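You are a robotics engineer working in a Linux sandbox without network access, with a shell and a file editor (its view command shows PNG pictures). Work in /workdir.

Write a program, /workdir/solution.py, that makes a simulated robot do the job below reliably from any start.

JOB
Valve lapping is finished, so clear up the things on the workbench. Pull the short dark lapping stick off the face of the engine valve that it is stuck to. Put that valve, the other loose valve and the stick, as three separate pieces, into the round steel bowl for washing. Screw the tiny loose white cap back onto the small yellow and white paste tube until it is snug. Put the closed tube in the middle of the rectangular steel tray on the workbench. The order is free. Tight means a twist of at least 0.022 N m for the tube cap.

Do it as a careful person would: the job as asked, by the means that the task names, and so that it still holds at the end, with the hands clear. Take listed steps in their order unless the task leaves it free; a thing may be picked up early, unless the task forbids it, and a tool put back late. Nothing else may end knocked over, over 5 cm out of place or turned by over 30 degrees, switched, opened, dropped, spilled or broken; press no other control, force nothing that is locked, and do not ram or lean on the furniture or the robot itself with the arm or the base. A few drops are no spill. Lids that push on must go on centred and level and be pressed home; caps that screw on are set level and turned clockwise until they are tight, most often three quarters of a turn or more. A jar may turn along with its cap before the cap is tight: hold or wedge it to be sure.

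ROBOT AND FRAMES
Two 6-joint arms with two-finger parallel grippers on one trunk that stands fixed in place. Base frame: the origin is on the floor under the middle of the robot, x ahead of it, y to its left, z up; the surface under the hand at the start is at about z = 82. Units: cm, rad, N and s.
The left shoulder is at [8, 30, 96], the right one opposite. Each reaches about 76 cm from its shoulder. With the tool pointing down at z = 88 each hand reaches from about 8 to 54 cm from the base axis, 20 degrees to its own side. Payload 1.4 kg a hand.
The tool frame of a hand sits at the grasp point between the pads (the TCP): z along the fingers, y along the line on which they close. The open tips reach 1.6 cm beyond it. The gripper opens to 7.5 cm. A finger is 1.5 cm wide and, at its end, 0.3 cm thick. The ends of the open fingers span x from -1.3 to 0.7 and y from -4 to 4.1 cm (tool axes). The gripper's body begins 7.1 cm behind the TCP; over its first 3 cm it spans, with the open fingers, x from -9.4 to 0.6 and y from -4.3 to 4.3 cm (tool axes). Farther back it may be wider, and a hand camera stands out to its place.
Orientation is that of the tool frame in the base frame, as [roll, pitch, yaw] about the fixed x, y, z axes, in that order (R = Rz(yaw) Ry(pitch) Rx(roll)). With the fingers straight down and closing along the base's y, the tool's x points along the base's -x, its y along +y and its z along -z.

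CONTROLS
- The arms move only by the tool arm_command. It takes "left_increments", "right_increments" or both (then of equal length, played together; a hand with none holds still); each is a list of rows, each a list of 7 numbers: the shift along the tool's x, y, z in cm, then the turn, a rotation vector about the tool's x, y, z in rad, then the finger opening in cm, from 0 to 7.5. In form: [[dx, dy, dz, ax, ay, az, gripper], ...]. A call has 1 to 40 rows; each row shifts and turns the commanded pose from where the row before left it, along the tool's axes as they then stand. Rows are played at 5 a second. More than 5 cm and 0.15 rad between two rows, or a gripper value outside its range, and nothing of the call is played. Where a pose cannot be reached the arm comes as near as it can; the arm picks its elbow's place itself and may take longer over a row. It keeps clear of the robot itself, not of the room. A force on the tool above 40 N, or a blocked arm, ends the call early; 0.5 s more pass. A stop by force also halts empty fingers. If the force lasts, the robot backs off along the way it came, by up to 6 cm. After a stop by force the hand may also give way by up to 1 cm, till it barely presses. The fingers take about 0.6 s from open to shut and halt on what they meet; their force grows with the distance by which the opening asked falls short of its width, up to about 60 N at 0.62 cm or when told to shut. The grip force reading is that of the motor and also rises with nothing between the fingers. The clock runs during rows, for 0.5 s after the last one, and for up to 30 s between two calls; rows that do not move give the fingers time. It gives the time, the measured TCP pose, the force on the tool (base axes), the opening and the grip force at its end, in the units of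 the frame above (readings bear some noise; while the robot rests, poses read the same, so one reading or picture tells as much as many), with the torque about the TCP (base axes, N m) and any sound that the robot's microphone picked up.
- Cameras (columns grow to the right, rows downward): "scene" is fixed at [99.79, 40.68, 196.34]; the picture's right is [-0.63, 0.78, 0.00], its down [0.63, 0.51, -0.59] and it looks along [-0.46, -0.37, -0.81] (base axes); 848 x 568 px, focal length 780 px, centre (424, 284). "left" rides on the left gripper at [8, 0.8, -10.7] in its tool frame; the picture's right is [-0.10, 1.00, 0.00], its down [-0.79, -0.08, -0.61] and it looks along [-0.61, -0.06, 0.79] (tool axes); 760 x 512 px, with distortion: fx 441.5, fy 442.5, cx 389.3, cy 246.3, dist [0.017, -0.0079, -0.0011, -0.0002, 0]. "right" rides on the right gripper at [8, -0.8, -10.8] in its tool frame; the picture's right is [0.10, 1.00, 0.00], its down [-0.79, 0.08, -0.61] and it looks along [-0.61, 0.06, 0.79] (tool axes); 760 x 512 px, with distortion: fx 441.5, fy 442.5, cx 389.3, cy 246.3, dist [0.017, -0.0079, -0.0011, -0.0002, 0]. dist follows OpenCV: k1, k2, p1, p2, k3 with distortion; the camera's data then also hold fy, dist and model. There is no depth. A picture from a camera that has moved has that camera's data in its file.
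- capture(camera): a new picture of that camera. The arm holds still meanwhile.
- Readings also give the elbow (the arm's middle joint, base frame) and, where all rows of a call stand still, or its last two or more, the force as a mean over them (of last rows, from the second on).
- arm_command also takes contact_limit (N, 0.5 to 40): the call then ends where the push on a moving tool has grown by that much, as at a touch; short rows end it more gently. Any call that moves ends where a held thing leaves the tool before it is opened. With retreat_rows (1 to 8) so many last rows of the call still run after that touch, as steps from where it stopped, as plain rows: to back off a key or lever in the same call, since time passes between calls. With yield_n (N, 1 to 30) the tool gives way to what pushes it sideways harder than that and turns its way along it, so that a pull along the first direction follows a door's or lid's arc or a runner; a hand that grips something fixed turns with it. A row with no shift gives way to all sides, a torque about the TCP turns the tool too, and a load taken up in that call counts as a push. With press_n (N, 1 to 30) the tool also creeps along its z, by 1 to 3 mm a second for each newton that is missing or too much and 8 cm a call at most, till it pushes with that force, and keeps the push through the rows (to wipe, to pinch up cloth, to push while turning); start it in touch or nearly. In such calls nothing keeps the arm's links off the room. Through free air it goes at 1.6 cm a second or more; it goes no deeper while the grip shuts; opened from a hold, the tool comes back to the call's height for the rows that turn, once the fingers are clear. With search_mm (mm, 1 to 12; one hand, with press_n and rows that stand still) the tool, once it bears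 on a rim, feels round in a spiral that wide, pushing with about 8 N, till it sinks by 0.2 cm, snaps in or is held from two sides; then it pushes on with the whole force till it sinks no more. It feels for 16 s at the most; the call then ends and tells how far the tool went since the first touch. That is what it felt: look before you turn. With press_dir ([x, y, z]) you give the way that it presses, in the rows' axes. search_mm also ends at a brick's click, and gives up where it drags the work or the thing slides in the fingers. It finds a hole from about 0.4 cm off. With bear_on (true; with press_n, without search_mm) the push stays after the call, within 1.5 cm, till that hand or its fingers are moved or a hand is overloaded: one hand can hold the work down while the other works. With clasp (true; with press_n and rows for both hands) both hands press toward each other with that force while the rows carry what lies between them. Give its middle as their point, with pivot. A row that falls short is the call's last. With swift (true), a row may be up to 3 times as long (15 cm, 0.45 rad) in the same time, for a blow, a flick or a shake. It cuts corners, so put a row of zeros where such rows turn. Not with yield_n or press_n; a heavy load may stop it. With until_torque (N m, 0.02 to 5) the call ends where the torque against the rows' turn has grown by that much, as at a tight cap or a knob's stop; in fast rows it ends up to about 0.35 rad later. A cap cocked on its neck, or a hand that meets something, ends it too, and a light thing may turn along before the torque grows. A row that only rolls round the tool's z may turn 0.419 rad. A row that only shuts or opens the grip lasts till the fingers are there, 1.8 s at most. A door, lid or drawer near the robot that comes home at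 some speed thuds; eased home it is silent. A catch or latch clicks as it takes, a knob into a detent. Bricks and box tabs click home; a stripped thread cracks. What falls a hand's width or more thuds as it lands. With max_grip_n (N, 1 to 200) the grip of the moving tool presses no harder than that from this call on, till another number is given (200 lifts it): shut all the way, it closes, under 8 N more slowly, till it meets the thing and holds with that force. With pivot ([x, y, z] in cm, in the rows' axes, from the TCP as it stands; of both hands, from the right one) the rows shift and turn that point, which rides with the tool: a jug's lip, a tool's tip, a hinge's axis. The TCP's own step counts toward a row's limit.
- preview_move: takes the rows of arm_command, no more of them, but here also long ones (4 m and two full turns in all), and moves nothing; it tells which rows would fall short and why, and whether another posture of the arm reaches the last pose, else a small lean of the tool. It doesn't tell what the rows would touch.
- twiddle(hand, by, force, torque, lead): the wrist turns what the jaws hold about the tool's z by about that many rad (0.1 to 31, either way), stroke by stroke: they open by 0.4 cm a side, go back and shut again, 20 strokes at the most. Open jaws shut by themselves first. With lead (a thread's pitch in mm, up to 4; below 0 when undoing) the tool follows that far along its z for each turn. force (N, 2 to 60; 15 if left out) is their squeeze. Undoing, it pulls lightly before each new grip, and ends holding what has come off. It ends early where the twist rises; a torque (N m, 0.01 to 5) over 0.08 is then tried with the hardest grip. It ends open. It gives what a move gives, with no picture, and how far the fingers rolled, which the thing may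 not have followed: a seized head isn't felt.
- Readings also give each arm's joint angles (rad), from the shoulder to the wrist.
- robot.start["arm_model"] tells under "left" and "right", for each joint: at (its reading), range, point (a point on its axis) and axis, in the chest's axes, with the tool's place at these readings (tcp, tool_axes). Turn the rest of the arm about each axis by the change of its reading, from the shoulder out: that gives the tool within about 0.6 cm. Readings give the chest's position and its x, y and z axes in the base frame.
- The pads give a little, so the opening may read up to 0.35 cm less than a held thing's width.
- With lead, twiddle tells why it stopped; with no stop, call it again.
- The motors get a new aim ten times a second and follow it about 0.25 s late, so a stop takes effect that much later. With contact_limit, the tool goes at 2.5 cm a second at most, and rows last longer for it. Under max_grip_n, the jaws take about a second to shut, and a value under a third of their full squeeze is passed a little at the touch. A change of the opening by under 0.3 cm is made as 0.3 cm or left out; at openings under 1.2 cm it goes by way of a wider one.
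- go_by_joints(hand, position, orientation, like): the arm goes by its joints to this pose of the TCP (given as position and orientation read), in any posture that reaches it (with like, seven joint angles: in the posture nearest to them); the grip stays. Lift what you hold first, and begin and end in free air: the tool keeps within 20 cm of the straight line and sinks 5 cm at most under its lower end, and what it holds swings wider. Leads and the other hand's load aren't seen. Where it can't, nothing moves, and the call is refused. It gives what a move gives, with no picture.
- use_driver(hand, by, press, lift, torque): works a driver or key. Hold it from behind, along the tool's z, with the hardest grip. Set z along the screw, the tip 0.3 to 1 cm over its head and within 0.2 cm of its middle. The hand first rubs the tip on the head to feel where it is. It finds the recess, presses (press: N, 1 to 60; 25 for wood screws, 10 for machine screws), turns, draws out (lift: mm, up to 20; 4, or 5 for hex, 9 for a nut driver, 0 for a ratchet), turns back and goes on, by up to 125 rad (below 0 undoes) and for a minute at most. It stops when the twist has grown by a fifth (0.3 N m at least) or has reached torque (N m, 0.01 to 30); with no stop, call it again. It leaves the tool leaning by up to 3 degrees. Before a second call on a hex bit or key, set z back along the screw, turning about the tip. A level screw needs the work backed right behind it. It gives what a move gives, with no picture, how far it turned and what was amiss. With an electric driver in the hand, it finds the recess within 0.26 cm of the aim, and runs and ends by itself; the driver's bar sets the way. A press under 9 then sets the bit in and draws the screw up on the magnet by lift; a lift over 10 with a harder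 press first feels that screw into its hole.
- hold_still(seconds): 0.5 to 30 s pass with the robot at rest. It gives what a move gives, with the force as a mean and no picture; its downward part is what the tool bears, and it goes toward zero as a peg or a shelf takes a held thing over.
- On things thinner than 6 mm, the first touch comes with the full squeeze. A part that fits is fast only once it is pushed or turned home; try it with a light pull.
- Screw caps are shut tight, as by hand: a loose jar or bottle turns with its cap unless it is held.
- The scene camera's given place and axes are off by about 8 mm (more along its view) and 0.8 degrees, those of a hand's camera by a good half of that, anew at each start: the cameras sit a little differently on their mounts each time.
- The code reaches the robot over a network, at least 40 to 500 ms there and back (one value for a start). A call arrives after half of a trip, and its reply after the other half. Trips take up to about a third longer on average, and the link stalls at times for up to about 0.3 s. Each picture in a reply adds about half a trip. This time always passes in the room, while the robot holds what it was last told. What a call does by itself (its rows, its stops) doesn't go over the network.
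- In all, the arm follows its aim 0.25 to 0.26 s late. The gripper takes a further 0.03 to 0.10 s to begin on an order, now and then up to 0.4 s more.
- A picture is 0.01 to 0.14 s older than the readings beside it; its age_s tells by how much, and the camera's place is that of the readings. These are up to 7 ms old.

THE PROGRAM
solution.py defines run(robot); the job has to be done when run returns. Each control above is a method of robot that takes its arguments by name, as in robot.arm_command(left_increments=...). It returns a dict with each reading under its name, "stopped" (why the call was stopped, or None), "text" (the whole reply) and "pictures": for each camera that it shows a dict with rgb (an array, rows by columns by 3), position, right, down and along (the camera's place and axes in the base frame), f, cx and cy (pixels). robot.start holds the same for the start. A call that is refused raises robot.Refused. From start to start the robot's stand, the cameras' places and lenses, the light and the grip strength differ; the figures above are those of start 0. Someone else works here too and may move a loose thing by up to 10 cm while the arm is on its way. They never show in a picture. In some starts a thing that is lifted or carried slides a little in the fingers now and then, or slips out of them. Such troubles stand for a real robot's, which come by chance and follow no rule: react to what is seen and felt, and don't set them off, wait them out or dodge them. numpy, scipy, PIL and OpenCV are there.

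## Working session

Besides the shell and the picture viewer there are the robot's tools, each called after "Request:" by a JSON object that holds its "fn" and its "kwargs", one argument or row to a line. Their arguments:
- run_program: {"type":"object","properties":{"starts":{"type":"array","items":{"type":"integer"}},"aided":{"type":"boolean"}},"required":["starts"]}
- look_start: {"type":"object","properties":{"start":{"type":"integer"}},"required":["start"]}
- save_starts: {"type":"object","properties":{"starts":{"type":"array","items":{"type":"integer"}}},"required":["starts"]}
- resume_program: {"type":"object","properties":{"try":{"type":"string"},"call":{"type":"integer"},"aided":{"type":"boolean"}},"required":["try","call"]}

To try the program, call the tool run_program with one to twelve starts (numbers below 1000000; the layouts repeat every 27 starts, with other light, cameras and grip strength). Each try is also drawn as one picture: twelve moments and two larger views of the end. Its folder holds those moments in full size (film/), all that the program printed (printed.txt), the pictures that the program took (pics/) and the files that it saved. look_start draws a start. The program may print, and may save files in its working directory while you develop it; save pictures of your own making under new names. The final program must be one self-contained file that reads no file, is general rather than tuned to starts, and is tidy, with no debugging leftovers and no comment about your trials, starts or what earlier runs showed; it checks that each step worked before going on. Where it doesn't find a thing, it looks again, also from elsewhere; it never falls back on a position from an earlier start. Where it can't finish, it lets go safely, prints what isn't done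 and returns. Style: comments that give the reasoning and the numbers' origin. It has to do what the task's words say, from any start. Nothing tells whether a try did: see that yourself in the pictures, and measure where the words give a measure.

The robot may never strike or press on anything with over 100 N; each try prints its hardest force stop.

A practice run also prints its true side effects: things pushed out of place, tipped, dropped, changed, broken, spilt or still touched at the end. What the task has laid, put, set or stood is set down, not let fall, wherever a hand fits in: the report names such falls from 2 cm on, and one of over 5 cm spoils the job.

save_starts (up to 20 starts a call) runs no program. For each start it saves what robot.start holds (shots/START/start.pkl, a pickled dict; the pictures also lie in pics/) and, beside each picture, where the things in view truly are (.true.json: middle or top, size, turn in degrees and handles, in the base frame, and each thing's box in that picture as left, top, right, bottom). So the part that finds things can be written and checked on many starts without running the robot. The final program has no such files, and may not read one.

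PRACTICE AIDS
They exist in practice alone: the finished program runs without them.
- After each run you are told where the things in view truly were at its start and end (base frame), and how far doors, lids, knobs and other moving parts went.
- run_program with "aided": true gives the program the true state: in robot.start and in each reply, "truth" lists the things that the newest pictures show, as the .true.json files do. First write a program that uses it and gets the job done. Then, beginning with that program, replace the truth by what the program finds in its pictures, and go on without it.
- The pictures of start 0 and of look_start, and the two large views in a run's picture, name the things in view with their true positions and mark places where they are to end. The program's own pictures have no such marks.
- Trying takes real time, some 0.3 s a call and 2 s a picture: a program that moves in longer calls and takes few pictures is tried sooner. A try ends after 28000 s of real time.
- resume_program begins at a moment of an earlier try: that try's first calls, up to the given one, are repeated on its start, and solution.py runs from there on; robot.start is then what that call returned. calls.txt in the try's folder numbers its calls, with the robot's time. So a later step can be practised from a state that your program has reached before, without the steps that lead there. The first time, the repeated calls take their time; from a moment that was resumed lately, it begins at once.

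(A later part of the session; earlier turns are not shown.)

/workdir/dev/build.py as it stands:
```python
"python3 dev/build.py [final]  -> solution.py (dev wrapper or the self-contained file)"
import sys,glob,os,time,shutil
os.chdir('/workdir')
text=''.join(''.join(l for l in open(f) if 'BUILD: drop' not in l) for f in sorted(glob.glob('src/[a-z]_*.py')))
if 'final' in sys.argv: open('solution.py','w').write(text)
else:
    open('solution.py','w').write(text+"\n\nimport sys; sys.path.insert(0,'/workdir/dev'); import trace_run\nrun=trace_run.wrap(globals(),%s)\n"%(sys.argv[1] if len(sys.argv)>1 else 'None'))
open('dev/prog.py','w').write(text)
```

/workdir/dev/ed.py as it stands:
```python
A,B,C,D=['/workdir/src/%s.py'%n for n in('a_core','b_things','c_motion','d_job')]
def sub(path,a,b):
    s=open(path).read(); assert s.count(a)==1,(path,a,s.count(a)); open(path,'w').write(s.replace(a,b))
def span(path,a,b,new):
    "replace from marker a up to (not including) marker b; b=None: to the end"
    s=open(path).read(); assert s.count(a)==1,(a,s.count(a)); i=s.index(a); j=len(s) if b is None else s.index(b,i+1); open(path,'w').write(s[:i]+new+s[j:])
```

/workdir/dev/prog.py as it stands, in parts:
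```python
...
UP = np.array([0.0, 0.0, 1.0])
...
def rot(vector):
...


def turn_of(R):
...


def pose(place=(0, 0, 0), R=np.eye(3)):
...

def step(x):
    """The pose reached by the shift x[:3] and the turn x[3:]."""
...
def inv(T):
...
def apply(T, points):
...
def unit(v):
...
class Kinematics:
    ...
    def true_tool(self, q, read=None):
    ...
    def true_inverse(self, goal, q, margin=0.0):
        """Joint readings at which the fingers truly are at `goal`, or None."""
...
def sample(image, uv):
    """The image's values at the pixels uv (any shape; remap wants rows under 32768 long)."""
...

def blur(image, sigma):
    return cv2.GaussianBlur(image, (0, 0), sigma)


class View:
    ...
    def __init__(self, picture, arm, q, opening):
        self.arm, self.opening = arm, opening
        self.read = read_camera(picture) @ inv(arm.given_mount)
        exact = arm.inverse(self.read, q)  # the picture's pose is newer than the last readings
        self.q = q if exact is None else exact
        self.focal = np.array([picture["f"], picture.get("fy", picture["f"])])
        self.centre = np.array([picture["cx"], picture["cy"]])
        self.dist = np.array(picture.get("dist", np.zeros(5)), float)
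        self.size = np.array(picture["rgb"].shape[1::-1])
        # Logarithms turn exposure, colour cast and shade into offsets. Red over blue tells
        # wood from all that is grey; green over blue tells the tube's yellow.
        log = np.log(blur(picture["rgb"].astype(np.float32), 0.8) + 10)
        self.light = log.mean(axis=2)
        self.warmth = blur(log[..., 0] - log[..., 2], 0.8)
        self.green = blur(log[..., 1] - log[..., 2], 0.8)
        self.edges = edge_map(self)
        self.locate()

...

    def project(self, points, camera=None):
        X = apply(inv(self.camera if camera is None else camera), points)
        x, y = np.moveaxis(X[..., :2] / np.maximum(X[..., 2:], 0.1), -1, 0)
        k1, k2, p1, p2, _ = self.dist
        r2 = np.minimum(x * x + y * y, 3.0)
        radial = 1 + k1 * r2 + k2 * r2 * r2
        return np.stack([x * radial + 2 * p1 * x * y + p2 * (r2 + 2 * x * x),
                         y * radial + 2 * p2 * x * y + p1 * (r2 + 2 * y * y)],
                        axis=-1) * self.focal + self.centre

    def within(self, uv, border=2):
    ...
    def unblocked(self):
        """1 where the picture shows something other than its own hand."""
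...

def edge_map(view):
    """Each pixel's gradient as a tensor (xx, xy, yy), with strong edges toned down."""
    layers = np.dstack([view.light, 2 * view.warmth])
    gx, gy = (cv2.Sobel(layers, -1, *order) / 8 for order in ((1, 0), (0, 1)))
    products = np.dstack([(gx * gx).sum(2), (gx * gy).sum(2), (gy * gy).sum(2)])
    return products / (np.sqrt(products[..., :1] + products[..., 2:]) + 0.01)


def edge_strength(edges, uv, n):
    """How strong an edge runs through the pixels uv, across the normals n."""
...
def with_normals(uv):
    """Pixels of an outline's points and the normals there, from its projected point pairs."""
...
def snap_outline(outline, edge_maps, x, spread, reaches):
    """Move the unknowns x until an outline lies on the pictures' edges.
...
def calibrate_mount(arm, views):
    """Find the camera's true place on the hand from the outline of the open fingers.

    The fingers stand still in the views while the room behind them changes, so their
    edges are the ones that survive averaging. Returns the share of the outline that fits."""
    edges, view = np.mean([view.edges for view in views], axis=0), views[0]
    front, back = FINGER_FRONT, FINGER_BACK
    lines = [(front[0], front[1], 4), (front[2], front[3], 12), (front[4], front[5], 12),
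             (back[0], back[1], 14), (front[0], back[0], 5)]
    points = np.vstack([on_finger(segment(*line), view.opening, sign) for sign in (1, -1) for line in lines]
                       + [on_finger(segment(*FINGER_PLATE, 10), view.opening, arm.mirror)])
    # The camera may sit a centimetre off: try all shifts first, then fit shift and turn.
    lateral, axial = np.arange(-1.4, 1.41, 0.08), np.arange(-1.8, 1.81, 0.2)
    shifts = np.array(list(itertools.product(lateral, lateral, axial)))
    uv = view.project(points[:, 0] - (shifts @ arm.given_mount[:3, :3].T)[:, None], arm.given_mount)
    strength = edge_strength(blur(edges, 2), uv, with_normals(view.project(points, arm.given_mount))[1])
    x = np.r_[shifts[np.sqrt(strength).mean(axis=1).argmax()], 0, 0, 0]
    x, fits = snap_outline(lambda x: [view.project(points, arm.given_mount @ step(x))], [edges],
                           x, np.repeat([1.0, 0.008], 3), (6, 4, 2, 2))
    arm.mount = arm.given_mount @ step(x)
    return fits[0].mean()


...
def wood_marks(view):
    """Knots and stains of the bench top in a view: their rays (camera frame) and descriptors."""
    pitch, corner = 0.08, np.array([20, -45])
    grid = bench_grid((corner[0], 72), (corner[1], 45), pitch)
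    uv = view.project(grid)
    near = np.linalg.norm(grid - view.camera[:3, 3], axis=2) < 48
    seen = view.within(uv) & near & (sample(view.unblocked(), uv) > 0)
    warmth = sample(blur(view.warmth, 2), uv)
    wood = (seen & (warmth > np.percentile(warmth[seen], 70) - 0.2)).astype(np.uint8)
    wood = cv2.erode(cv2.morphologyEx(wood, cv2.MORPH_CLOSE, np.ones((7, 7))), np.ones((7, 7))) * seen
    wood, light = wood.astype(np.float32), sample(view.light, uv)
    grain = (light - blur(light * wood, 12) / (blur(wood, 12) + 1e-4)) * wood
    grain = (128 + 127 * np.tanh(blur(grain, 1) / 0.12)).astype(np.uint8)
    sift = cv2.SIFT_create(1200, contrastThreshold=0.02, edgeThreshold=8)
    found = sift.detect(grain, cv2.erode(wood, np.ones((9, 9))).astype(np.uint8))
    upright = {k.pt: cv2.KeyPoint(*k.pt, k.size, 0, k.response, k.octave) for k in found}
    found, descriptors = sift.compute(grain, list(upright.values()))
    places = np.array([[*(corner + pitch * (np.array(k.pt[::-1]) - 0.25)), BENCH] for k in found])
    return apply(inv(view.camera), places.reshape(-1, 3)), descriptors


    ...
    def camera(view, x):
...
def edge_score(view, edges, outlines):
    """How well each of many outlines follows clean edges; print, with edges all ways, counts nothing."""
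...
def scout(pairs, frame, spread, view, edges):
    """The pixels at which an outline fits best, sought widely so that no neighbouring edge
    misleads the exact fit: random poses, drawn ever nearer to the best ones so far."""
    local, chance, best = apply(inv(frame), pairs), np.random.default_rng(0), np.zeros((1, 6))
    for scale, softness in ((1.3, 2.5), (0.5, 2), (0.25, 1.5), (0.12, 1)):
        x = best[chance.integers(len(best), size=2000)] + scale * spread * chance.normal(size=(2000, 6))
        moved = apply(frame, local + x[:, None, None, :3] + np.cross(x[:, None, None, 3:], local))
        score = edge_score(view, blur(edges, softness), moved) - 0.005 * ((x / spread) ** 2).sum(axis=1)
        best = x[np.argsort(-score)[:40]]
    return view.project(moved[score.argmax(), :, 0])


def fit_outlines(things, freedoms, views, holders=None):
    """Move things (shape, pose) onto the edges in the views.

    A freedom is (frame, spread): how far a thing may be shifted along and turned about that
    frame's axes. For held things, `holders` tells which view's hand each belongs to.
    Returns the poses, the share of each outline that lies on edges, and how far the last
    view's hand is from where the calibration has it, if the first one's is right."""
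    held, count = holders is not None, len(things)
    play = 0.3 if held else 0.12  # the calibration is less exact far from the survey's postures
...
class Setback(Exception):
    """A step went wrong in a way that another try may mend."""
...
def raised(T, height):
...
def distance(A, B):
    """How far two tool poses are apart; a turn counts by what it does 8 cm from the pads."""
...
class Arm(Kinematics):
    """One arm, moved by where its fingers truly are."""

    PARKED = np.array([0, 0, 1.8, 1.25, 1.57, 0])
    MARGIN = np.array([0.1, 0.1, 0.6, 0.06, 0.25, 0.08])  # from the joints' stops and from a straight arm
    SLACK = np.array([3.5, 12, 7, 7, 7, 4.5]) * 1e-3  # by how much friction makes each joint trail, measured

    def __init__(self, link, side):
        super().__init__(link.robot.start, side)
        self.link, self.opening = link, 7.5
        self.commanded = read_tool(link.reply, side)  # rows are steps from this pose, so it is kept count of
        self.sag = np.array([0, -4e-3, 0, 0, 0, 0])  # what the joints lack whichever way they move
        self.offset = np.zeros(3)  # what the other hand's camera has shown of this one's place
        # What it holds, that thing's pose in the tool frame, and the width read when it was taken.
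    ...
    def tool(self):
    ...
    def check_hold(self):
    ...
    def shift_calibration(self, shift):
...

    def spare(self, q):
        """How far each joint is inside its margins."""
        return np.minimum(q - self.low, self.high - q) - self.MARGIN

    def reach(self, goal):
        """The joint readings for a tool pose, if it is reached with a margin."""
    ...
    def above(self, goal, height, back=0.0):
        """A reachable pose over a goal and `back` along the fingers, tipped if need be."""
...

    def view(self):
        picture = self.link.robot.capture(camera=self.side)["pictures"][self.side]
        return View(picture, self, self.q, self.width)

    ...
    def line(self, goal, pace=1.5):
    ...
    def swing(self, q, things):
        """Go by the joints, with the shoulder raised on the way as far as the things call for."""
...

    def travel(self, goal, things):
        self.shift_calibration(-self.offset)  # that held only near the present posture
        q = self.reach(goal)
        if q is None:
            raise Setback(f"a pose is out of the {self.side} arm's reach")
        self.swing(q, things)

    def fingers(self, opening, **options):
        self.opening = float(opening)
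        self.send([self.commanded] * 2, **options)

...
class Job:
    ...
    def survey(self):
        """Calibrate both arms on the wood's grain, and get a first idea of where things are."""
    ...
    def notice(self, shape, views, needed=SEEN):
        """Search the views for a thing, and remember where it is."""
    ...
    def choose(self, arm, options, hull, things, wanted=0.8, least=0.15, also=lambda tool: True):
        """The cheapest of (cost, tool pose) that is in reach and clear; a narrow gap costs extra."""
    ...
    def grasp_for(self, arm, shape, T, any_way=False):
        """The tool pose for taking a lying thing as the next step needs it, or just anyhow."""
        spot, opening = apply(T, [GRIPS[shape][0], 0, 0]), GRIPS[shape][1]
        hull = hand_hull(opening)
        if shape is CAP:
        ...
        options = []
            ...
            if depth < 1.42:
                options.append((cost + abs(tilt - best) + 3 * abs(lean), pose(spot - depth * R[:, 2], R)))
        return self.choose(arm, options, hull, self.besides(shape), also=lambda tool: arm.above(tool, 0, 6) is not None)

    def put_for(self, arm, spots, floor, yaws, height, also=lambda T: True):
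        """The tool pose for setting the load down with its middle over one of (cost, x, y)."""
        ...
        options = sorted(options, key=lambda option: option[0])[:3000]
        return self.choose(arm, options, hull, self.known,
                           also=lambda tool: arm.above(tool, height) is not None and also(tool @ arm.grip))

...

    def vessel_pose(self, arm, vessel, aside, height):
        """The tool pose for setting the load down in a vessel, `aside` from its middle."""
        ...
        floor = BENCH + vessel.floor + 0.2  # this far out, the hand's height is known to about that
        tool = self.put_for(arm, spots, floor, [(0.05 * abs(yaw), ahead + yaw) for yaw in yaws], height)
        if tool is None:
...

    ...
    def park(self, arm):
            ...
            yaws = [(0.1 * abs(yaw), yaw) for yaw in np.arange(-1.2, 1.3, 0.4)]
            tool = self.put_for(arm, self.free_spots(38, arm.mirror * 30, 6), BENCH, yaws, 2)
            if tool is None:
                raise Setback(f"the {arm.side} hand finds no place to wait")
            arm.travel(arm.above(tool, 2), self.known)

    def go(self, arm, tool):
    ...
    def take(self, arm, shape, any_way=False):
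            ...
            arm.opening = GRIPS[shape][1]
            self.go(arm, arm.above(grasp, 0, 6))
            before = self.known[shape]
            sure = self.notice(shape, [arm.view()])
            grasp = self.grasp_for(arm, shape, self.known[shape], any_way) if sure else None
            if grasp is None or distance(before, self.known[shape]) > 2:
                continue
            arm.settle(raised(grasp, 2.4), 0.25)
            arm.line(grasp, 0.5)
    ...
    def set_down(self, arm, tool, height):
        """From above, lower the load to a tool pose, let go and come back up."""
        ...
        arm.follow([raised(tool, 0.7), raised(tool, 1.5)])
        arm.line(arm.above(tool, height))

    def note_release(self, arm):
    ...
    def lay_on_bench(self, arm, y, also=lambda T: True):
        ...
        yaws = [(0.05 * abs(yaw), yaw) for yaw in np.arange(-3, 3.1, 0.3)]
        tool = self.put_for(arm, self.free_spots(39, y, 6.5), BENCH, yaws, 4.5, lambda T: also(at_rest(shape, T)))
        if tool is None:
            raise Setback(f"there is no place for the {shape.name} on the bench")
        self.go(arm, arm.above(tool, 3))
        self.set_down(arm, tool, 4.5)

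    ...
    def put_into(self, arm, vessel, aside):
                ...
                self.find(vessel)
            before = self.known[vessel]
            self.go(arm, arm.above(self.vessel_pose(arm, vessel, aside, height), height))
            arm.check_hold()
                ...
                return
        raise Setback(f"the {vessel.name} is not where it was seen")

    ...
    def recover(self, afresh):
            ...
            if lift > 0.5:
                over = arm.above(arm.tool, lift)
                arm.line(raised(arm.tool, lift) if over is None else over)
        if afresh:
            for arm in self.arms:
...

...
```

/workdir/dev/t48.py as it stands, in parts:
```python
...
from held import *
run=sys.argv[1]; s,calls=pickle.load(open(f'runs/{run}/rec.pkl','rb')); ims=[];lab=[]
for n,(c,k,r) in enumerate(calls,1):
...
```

```bash
cd /workdir; cat > /tmp/e.py <<'E'
import sys; sys.path.insert(0,'/workdir/dev')
from ed import *
span(A,"        self.light = log.mean(axis=2)","    def project(self, points","""        warmth, green = (blur(log[..., k] - log[..., 2], 0.8) for k in (0, 1))
        self.layers = np.dstack([warmth, log.mean(axis=2), green, np.zeros_like(green)])
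        self.edges = edge_map(self.layers[..., :2] * np.float32([2, 1]))
        self.locate()

    def locate(self):
        \"\"\"Take over the arm's present calibration. The last layer marks what the hand leaves free.\"\"\"
        self.tool = self.arm.true_tool(self.q, self.read)
        self.camera = self.tool @ self.arm.mount
        self.layers[2:-2, 2:-2, 3] = self.unblocked()[2:-2, 2:-2]

""")
sub(A,"""def edge_map(view):""","""def edge_map(layers):""")
sub(A,"""    layers = np.dstack([view.light, 2 * view.warmth])
""","")
span(A,"    lateral, axial = np.arange(-1.4","    x, fits = snap_outline(lambda x: [view.project(points, arm.given_mount @ step(x))]","""    lateral, axial = np.arange(-1.4, 1.41, 0.08), np.arange(-1.8, 1.81, 0.2)
    shifts = np.array(list(itertools.product(lateral, lateral, axial)))
    soft, normals = blur(edges, 2), with_normals(view.project(points, arm.given_mount))[1]

    def strength(shifts):
        uv = view.project(points[:, 0] - (shifts @ arm.given_mount[:3, :3].T)[:, None], arm.given_mount)
        return np.sqrt(edge_strength(soft, uv, normals)).mean(axis=1)

    x = np.r_[shifts[in_parts(strength, shifts, 500).argmax()], 0, 0, 0]
""")
sub(A,"edges, view = np.mean([view.edges for view in views], axis=0), views[0]","edges, view = sum(view.edges for view in views) / len(views), views[0]")
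sub(A,'''def blur(image, sigma):''','''def in_parts(function, rows, count):
    """function(rows), worked out a few rows at a time to spare memory."""
    return np.concatenate([function(rows[start:start + count]) for start in range(0, len(rows), count)])


def blur(image, sigma):''')
span(A,"    uv = view.project(grid)\n    near = np.linalg.norm(grid - view.camera","    wood = (seen &","""    uv = in_parts(lambda rows: view.project(rows).astype(np.float32), grid, 50)
    near = in_parts(lambda rows: np.linalg.norm(rows - view.camera[:3, 3], axis=2) < 48, grid, 50)
    seen = view.within(uv) & near & (sample(view.unblocked(), uv) > 0)
    warmth = sample(blur(view.layers[..., 0], 2), uv)
""")
sub(A,"sample(view.light, uv)","sample(view.layers[..., 1], uv)")
span(B,"    local, chance, best = apply(inv(frame), pairs)","def fit_outlines","""    local, chance, best = apply(inv(frame), pairs), np.random.default_rng(0), np.zeros((1, 6))

    def moved(x):
        return apply(frame, local + x[:, None, None, :3] + np.cross(x[:, None, None, 3:], local))

    for scale, softness in ((1.3, 2.5), (0.5, 2), (0.25, 1.5), (0.12, 1)):
        x = best[chance.integers(len(best), size=2000)] + scale * spread * chance.normal(size=(2000, 6))
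        soft = blur(edges, softness)
        score = in_parts(lambda x: edge_score(view, soft, moved(x)), x, 200) - 0.005 * ((x / spread) ** 2).sum(axis=1)
        best = x[np.argsort(-score)[:40]]
    return view.project(moved(best[:1])[0, :, 0])


""")
E
python3 /tmp/e.py; grep -n "view.light\|view.warmth\|view.green\|self.light\|self.warmth" src/*; python3 dev/build.py; python3 dev/t49.py runs/028_start19 50 2>&1 | cut -c1-170 | grep -v "settle\|fingers"
```

```text
rss 160.932
  0     0s survey    now 0 peak 0 rss 161
 13    30s    calibrate_mount  -> 0.99 (0 calls 0.4s)   now 66 peak 89 rss 225
 26    61s    calibrate_mount  -> 1.00 (0 calls 0.3s)   now 131 peak 155 rss 291
 26    61s    calibrate_arms  -> 2634 (0 calls 9.9s)   now 132 peak 178 rss 473
 26    61s    search bowl [63.57 24.16  0.  ] 0.95 [0]   now 132 peak 162 rss 473
 26    61s    search tray [ 62.32 -15.98   1.59] 0.96 [0]   now 132 peak 162 rss 473
 26    61s    search tube [46.3  -9.26 -1.73] 0.85 [0]   now 132 peak 163 rss 473
 26    61s    search stick with its valve [53.57 10.95 -0.41] [0]   now 132 peak 182 rss 473
 26    61s    search loose valve [48.46 21.94  1.56] 0.82 [0]   now 132 peak 163 rss 473
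 26    61s    search cap [45.89  5.66  0.  ] 0.95 [0]   now 132 peak 163 rss 473
 26    61s stow left loose valve bowl 2.20   now 1 peak 132 rss 473
 26    61s take left loose valve   now 1 peak 1 rss 473
 28    96s    search loose valve [48.24 21.92  1.56] 0.84 [0]   now 12 peak 43 rss 473
 32   105s    holds loose valve [2.02 0.   0.14] [-0.89  0.    0.45] tip z 82.15   now 1 peak 1 rss 473
 33   107s put_into left bowl 2.20   now 1 peak 1 rss 473
 35   113s    search bowl [63.59 24.31  0.  ] 0.90 [0]   now 12 peak 62 rss 473
 35   113s set_down left T[62.21 26.55 84.81] x[-0.9   0.18    now 1 peak 62 rss 473
 40   123s seen_in bowl loose valve   now 1 peak 1 rss 473
 40   123s look_at [63.59 24.31 82.  ] 28 -2   now 1 peak 1 rss 473
 42   130s    search bowl [63.6  24.19  0.  ] 0.90 [0]   now 12 peak 35 rss 473
 42   130s    on_floor loose valve [ 0.63  2.18  1.14 -0.14] 0. [0]   now 12 peak 36 rss 473
 42   130s    (negative test)   now 12 peak 12 rss 473
 42   130s    on_floor freed valve [-0.41  1.67  1.22 -0.07] 0. [0]   now 12 peak 36 rss 473
 42   130s separate    now 12 peak 12 rss 473
 42   130s take left stick with its valve   now 12 peak 12 rss 473
 44   143s    search stick with its valve [53.54 10.8  -0.42] [0]   now 23 peak 65 rss 473
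 48   154s    holds stick with its valve [-2.88  0.    1.83] [-0.97 -0.    0.25] tip z 82.21   now 12 peak 12 rss 473
 49   155s present_valve    now 12 peak 12 rss 473
end of record
```

```bash
cd /workdir; cat > dev/t50.py <<'E'
"calibration at another pitch"
import sys,pickle,glob,inspect; sys.path.insert(0,'/workdir/dev')
from exp import *
from multiprocessing import Pool
cv2.setNumThreads(1)
src=inspect.getsource(prog.wood_marks)
def one(f):
    res=[]
    for pitch in(0.08,0.11):
        s=src.replace('0.08,',f'{pitch},')
        if pitch>0.1: s=s.replace('(7, 7)','(5, 5)').replace('(9, 9)','(7, 7)').replace(', 12)',', 9)').replace('blur(grain, 1)','blur(grain, 0.7)')
        exec(s,vars(prog)); rec=trace_run.Rec(None,f,10**6); rec.hook=lambda *a:None; job=Job(rec); job.notice=lambda *a:0
        ca=prog.calibrate_arms; out=[]; prog.calibrate_arms=lambda *a:(out.append(ca(*a)),out[-1])[1]; job.survey(); prog.calibrate_arms=ca
        L,R=job.arms; A,B=L.true_tool(np.array([.72,.28,1.51,1.06,1.49,-.17])),R.true_tool(np.array([.45,.75,1.55,1.02,.41,1.44])); C=L.true_tool(np.array([.24,1.14,.6,.93,1.89,-.11]))
        res.append((out[0],(A-B)[:3,3],A[2,3],C[2,3],A[:3,:3].T@B[:3,:3]))
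    a,b=res; return '%s n %d %d rel %s z %.2f %.2f turn %.2f'%(f,a[0],b[0],b[1]-a[1],b[2]-a[2],b[3]-a[3],np.degrees(np.linalg.norm(turn_of(a[4].T@b[4]))))
import os
for r in Pool(2).map(one,[f for f in sorted(glob.glob('runs/028*')) if os.path.exists(f+'/rec.pkl')]): print(r)
E
python3 dev/t50.py; grep -h calibrate_arms runs/02[1248]*/log.txt | awk '{print $5}' | sort -n | tr '\n' ' '
```

```text
runs/028_start17 n 2279 2278 rel [ 0.02 -0.04  0.02] z -0.01 0.01 turn 0.04
runs/028_start19 n 2634 2597 rel [0.   0.01 0.03] z 0.01 -0.02 turn 0.06
runs/028_start20 n 1797 1800 rel [ 0.04 -0.01 -0.02] z -0.01 0.06 turn 0.05
runs/028_start21 n 2542 2596 rel [ 0.01 -0.   -0.02] z -0.02 0.00 turn 0.04
runs/028_start24 n 2373 2419 rel [ 0.02  0.   -0.03] z 0.01 0.02 turn 0.05
runs/028_start25 n 2422 2426 rel [ 0.    0.03 -0.03] z 0.01 0.08 turn 0.04
runs/028_start26 n 2682 2734 rel [ 0.01 -0.01 -0.01] z -0.01 0.02 turn 0.03
runs/028_start27 n 2399 2370 rel [-0.03  0.    0.01] z 0.00 -0.00 turn 0.07
runs/028_start28 n 2334 2391 rel [-0.02  0.    0.  ] z -0.01 -0.04 turn 0.07
1643 1797 2011 2032 2047 2068 2072 2212 2279 2279 2297 2323 2331 2334 2341 2373 2394 2399 2422 2426 2447 2542 2585 2634 2682 2685 2862 
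```

```bash
cd /workdir; cat > /tmp/e.py <<'E'
import sys; sys.path.insert(0,'/workdir/dev')
from ed import *
sub(A,"pitch, corner = 0.08,","pitch, corner = 0.11,")
sub(A,"np.ones((7, 7))), np.ones((7, 7))) * seen","np.ones((5, 5))), np.ones((5, 5))) * seen")
sub(A,"np.ones((9, 9))","np.ones((7, 7))")
sub(A,"blur(light * wood, 12) / (blur(wood, 12)","blur(light * wood, 9) / (blur(wood, 9)")
sub(A,"blur(grain, 1)","blur(grain, 0.7)")
E
python3 /tmp/e.py; python3 dev/build.py; for s in 17 27 28 24; do echo "=== $s"; grep -B7 -A3 "SETBACK" runs/028_start$s/log.txt | cut -c1-215; done
```

```text
=== 17
 61   177s    fingers right w 0.37 [1]
 61   177s    holds freed valve [2.42 0.   0.34] [-1.   -0.01  0.  ] tip z 85.22
 61   177s draw_apart 
 62   179s    ! heard pop
 64   179s    measure stick in left [-3.06 -0.02  1.72] x[-0.97 -0.01  0.23] fit 0.60 | freed valve in right [ 2.66 -0.01  0.07] x[-1.    0.02  0.07] fit 0.80 | cap on tube [ 3.35  0.22 -0.15] tilt 4.7 e [ 0.18  0.0
 65   183s lay_ready right left
 65   183s lay_on_bench right 3
 66   187s   SETBACK in lay_on_bench a pose is out of the right arm's reach
 66   187s recover 
 67   188s separate 
 67   188s lay_ready right left
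=== 27
 62   166s    ! heard pop
 62   166s    fingers right w 0.31 [1]
 62   166s    holds freed valve [2.46 0.   0.19] [-1. -0.  0.] tip z 85.04
 62   166s draw_apart 
 65   168s    measure stick in left [-2.66 -0.01  1.67] x[-0.95 -0.01  0.31] fit 0.77 | freed valve in right [ 2.53  0.06 -0.37] x[-1.    0.01  0.09] fit 0.75 | cap on tube [ 3.89 -0.44  0.28] tilt 7.2 e [ 0.14 -0.1
 66   171s lay_ready right left
 66   171s lay_on_bench right 3
 67   176s   SETBACK in lay_on_bench a pose is out of the right arm's reach
 67   176s recover 
 67   176s separate 
 67   176s lay_ready right left
--
187   444s    measure tube in right [2.12 0.18 0.69] x[1.   0.02 0.  ] fit 0.64 | cap in right [1.54 0.18 0.82] x[1.   0.   0.01] fit 0.89 | cap on tube [-0.58 -0.01 -0.14] tilt 0.9 e [ 0.35  0.26 -0.24] [2]
188   447s    fingers left w 2.82 [1]
189   448s stow right tube tray
189   448s take right tube
189   448s put_into right tray 0.00
193   463s    search tray [ 57.14 -20.72   1.6 ] 0.78 [0]
193   463s set_down right T[ 57.06 -19.83  84.66] x[0.05 0.99 0.1 ] 6.45
193   463s   SETBACK in set_down the right arm cannot follow a path
193   463s recover 
193   463s stow right tube tray
193   463s take right tube
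193   463s put_into right tray 0.00
196   477s    search tray [ 57.11 -20.55   1.6 ] 0.81 [0]
196   477s set_down right T[ 57.58 -21.32  84.66] x[ 0.4  -0.91  0.1 ] 6.45
196   477s   SETBACK in set_down the right arm cannot follow a path
196   477s recover 
197   480s lay_on_bench right -10
198   485s set_down right T[ 37.01 -10.12  83.81] x[-1.  0.  0.] 4.50
=== 28
204   517s    measure tube in right [1.87 0.14 0.88] x[1.   0.   0.01] fit 0.67 | cap in right [1.29 0.14 0.85] x[ 1.   -0.01 -0.01] fit 0.90 | cap on tube [-0.58 -0.    0.03] tilt 1.0 e [ 0.19  0.18 -0.33] [2]
205   521s    fingers left w 2.81 [1]
206   523s stow right tube tray
206   523s take right tube
206   523s put_into right tray 0.00
210   539s    search tray [ 60.61 -20.53   1.6 ] 0.85 [0]
210   539s set_down right T[ 60.37 -19.4   85.06] x[0.06 0.99 0.1 ] 6.45
210   539s   SETBACK in set_down the right arm cannot follow a path
210   539s recover 
210   539s stow right tube tray
210   539s take right tube
210   539s put_into right tray 0.00
213   555s    search tray [ 60.5 -20.2   1.6] 0.85 [0]
213   555s set_down right T[ 60.95 -21.35  84.76] x[ 0.4  -0.92  0.  ] 6.45
213   555s   SETBACK in set_down the right arm cannot follow a path
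213   555s recover 
214   559s lay_on_bench right -10
215   565s set_down right T[ 36.76 -10.13  84.01] x[-1.  0.  0.] 4.50
=== 24
106   292s    holds cap [0.15 0.   1.84] [-0.01  0.   -1.  ] tip z 82.23
107   294s take right tube
110   302s    search tube [ 44.33 -10.07  -1.74] 0.82 [0]
111   308s    settle right [ 43.93 -12.43  86.18] miss [ 0.21 -0.01  0.1 ] [ 0.2 -0.3 -0.3] q [ 0.5   0.75  1.26  1.11  1.55 -0.84] [1]
114   314s    fingers right w 2.72 [1]
114   314s    holds tube [1.88 0.   0.72] [ 1.    0.   -0.05] tip z 82.15
116   321s    STOP stopped in row 20 (right hand): the held thing left the tool; the commanded pose is now the measured one
116   321s   SETBACK in close_tube the right arm stopped (stopped in row 20 (right hand): the held thing left the tool; the commanded pose is now the measured one)
116   321s recover 
116   321s close_tube 
116   321s take left cap
```

```bash
cd /workdir; cat > /tmp/e.py <<'E'
import sys; sys.path.insert(0,'/workdir/dev')
from ed import *
sub(C,'''    MARGIN = np.array([0.1, 0.1, 0.6, 0.06, 0.25, 0.08])  # from the joints' stops and from a straight arm
''','''    # Distances kept from the joints' lower and upper stops, in plans and at the least. The
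    # elbow's is large since the hand strays from its command where the arm is nearly straight.
    MARGIN, LEAST_MARGIN = np.array([[0.1, 0.1, 0.6, 0.06, 0.25, 0.08], [0, 0, 0.57, 0.03, 0.15, 0]])
''')
span(C,"    def spare(self, q):","    def view(self):",'''    def reach(self, goal, near=None, margin=MARGIN):
        """The joint readings for a tool pose, if it is reached with a margin."""
        if near is None:
            way = goal[:3, 3] - self.points[0]
            near = np.array([-self.mirror * np.arctan2(way[1], way[0]), 0.6, 1.5, 1.1, 1.57, 0])
        q = self.true_inverse(goal, np.clip(near, self.low + margin, self.high - margin), -0.15)
        return q if q is not None and (np.minimum(q - self.low, self.high - q) > margin).all() else None

    def tipped(self, tool, tilt):
        """The tool turned outward about the TCP, which bends the elbow and eases the wrist."""
        across = unit(np.cross(tool[:3, 3] - self.points[0], UP))
        return pose(tool[:3, 3], rot(tilt * across) @ tool[:3, :3])

    def posture(self, goal, near=None):
        """The joint readings for a tool pose, tipped as little as the joints allow."""
        for tilt in np.arange(0, 0.6, 0.015):
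            q = self.reach(self.tipped(goal, tilt), near, self.LEAST_MARGIN)
            if q is not None:
                return q
        raise Setback(f"a pose is out of the {self.side} arm's reach")

    def before(self, grasp):
        """A reachable pose 6 cm short of a grasp, with the fingers pointing at it, or None."""
        hovers = (self.tipped(grasp, tilt) @ pose([0, 0, -6]) for tilt in (0, 0.12, 0.25, 0.4))
        return next((hover for hover in hovers if self.reach(hover) is not None), None)

''')
span(C,"    def travel(self, goal, things):","    def fingers",'''    def travel(self, goal, things):
        self.shift_calibration(-self.offset)  # that held only near the present posture
        self.swing(self.posture(goal), things)

''')
sub(D,"also=lambda tool: arm.above(tool, 0, 6) is not None)","also=lambda tool: arm.before(tool) is not None)")
sub(D,"def put_for(self, arm, spots, floor, yaws, height, also=lambda T: True):","def put_for(self, arm, spots, floor, yaws, also=lambda T: True):")
sub(D,'''        return self.choose(arm, options, hull, self.known,
                           also=lambda tool: arm.above(tool, height) is not None and also(tool @ arm.grip))''','''        return self.choose(arm, options, hull, self.known, also=lambda tool: also(tool @ arm.grip))''')
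sub(D,"def vessel_pose(self, arm, vessel, aside, height):","def vessel_pose(self, arm, vessel, aside):")
sub(D,"ahead + yaw) for yaw in yaws], height)","ahead + yaw) for yaw in yaws])")
sub(D,"BENCH, yaws, 2)","BENCH, yaws)")
sub(D,"arm.travel(arm.above(tool, 2), self.known)","arm.travel(raised(tool, 2), self.known)")
sub(D,'''            self.go(arm, arm.above(grasp, 0, 6))
            before = self.known[shape]
            sure = self.notice(shape, [arm.view()])
            grasp = self.grasp_for(arm, shape, self.known[shape], any_way) if sure else None
            if grasp is None or distance(before, self.known[shape]) > 2:
                continue
''','''            self.go(arm, arm.before(grasp))
            was = self.known[shape]
            sure = self.notice(shape, [arm.view()])
            if not sure or distance(was, self.known[shape]) > 1.2:
                continue
            grasp = self.known[shape] @ inv(was) @ grasp
''')
sub(D,"        arm.line(arm.above(tool, height))\n","        arm.line(raised(tool, height))\n")
sub(D,"BENCH, yaws, 4.5, lambda T","BENCH, yaws, lambda T")
sub(D,"self.go(arm, arm.above(tool, 3))","self.go(arm, raised(tool, 3))")
span(D,"            before = self.known[vessel]\n",'        raise Setback(f"the {vessel.name} is not where','''            was, tool = self.known[vessel], self.vessel_pose(arm, vessel, aside)
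            self.go(arm, raised(tool, height))
            arm.check_hold()
            sure = self.notice(vessel, [arm.view()])
            shift = (self.known[vessel] - was)[:3, 3]
            if sure and np.linalg.norm(shift) < 1.2:
                self.set_down(arm, pose(shift) @ tool, height)
                return
''')
sub(D,'''                over = arm.above(arm.tool, lift)
                arm.line(raised(arm.tool, lift) if over is None else over)
''','''                arm.line(raised(arm.tool, lift))
''')
E
python3 /tmp/e.py; grep -n "above(" src/*; python3 dev/build.py; python3 dev/t38.py 'runs/028_start2[014-8]' | cut -c1-200 | tail -20; python3 dev/t46.py 'runs/028_start2[014-8]'; python3 dev/t47.py 'runs/028_start2[014-8]'; grep -A14 STOP runs/028_start24/log.txt | cut -c1-150
```

```text
runs/028_start20 max q4 [1.44 1.04 0.03] min elbow [1.09 0.62 0.01] err [ 0.03  0.02  0.01  0.01  0.02 -0.01] [-0.03  0.01  0.01  0.08 -0.04 -0.02]
runs/028_start21 max q4 [1.47 0.69 0.98] min elbow [ 0.97  0.61 -0.21] err [ 0.01  0.   -0.   -0.    0.01  0.07] [-0.01  0.02  0.    0.02 -0.01 -0.02]
runs/028_start24 max q4 [1.45 0.77 0.68] min elbow [ 1.21  0.62 -1.7 ] err [-0.01  0.02  0.    0.04 -0.    0.02] [ 0.01  0.01  0.01  0.01  0.03 -0.03]
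runs/028_start25 max q4 [1.46 0.7  1.25] min elbow [ 1.27  0.59 -1.78] err [-0.01  0.01  0.01  0.06  0.02  0.04] [0.03 0.01 0.   0.   0.05 0.04]
runs/028_start26 max q4 [1.42 0.73 1.02] min elbow [1.09 0.63 1.5 ] err [ 0.    0.02  0.   -0.03 -0.05  0.04] [-0.01  0.01  0.    0.01  0.01 -0.06]
runs/028_start27 max q4 [ 1.45  0.64 -0.01] min elbow [ 1.45  0.64 -0.01] err [-0.02  0.01 -0.    0.05  0.02  0.01] [ 0.05  0.02 -0.01 -0.05  0.08  0.04]
runs/028_start28 max q4 [1.46 0.65 1.33] min elbow [ 1.27  0.57 -1.7 ] err [-0.03  0.01 -0.    0.12  0.01 -0.  ] [ 0.03  0.02  0.    0.01 -0.01 -0.05]
[[  6.01  30.    91.91]
 [  8.01  30.01  96.  ]
 [ 19.83  30.08 119.61]
 [ 44.05  30.22 112.57]
 [ 48.05  30.24 105.2 ]
 [ 44.12  30.25 101.64]] [-0.01  0.46  1.63  1.04  1.58 -0.  ]
0.0 51.25; 0.1 51.5; 0.2 51.62; 0.3 51.6; 0.4 51.46; 0.5 51.19; 0.6 50.79; 0.7 50.27; 0.8 49.62; 0.9 48.84; 
028_start25 small steel tray [-0.3 -0.2  0. ] between calls 199 200 []
028_start20 0.24 T-0.04 (137) 0.33 T-0.02 (134) 0.42 T-0.08 (128) 0.48 T-0.16 ( 60) 0.51 STOP (  0) 0.49
028_start21 0.30 T-0.06 (132) 0.38 T-0.06 (131) 0.47 T-0.09 (132) 0.56 T-0.11 (  6) 0.54 T-0.12 (  0) 0.54
028_start24 0.34 T-0.05 (135) 0.40 T-0.05 (138) 0.47 T-0.09 (133) 0.56 T-0.12 (  1) 0.55 T-0.10 (  0) 0.55
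028_start25 0.25 T-0.06 (135) 0.35 T-0.10 (132) 0.47 T-0.11 (133) 0.58 T-0.04 (  3) 0.58 T-0.16 ( -1) 0.59
028_start26 0.32 T-0.05 (136) 0.42 T-0.08 (137) 0.53 T-0.09 (130) 0.60 T-0.13 (  4) 0.58 T-0.09 (  0) 0.60
028_start27 0.28 T-0.07 (135) 0.40 T-0.06 (135) 0.49 T-0.10 (130) 0.59 T-0.14 (  7) 0.59 T-0.16 (  0) 0.58
028_start28 0.24 T-0.04 (135) 0.31 T-0.02 (132) 0.44 T-0.07 (134) 0.53 STOP ( 75) 0.57 STOP ( -3) 0.58
116   321s    STOP stopped in row 20 (right hand): the held thing left the tool; the commanded pose is now the measured one
116   321s   SETBACK in close_tube the right arm stopped (stopped in row 20 (right hand): the held thing left the tool; the commanded pose is now the 
116   321s recover 
116   321s close_tube 
116   321s take left cap
116   321s take right tube
118   324s    search tube [37.39  0.88 -2.51] 0.58 [0]
120   330s    search tube [37.32  0.83 -2.51] 0.81 [0]
121   336s    settle right [35.38 -0.59 86.18] miss [ 0.11  0.05 -0.03] [ 0.2  0.  -0.3] q [0.75 0.83 1.13 1.16 1.54 0.17] [1]
124   342s    fingers right w 2.62 [1]
124   342s    holds tube [1.78 0.   0.74] [ 1.    0.   -0.05] tip z 82.18
127   350s    settle right [34.69  1.81 94.16] miss [-0.11  0.01 -0.18] [-0.5  0.1  0.2] q [0.42 0.76 1.53 1.06 0.38 1.37] [1]
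128   354s start_cap 
130   356s    settle left [33.43  3.88 98.3 ] miss [ 0.03  0.13 -0.12] [0.1 0.4 0.3] q [ 0.73  0.25  1.52  0.99  1.45 -0.22] [2]
132   356s    measure cap in left [ 0.1  -0.21  1.78] x[-0.    0.02 -1.  ] fit 0.91 | tube in right [ 1.79 -0.14  0.79] x[ 1.   -0.01 -0.06] fit 0.62 
```

```bash
cd /workdir; ls; wc -l src/*.py
```

```text
dev
pics
runs
shots
solution.py
src
start0
  383 src/a_core.py
  387 src/b_things.py
  219 src/c_motion.py
  624 src/d_job.py
 1613 total
```

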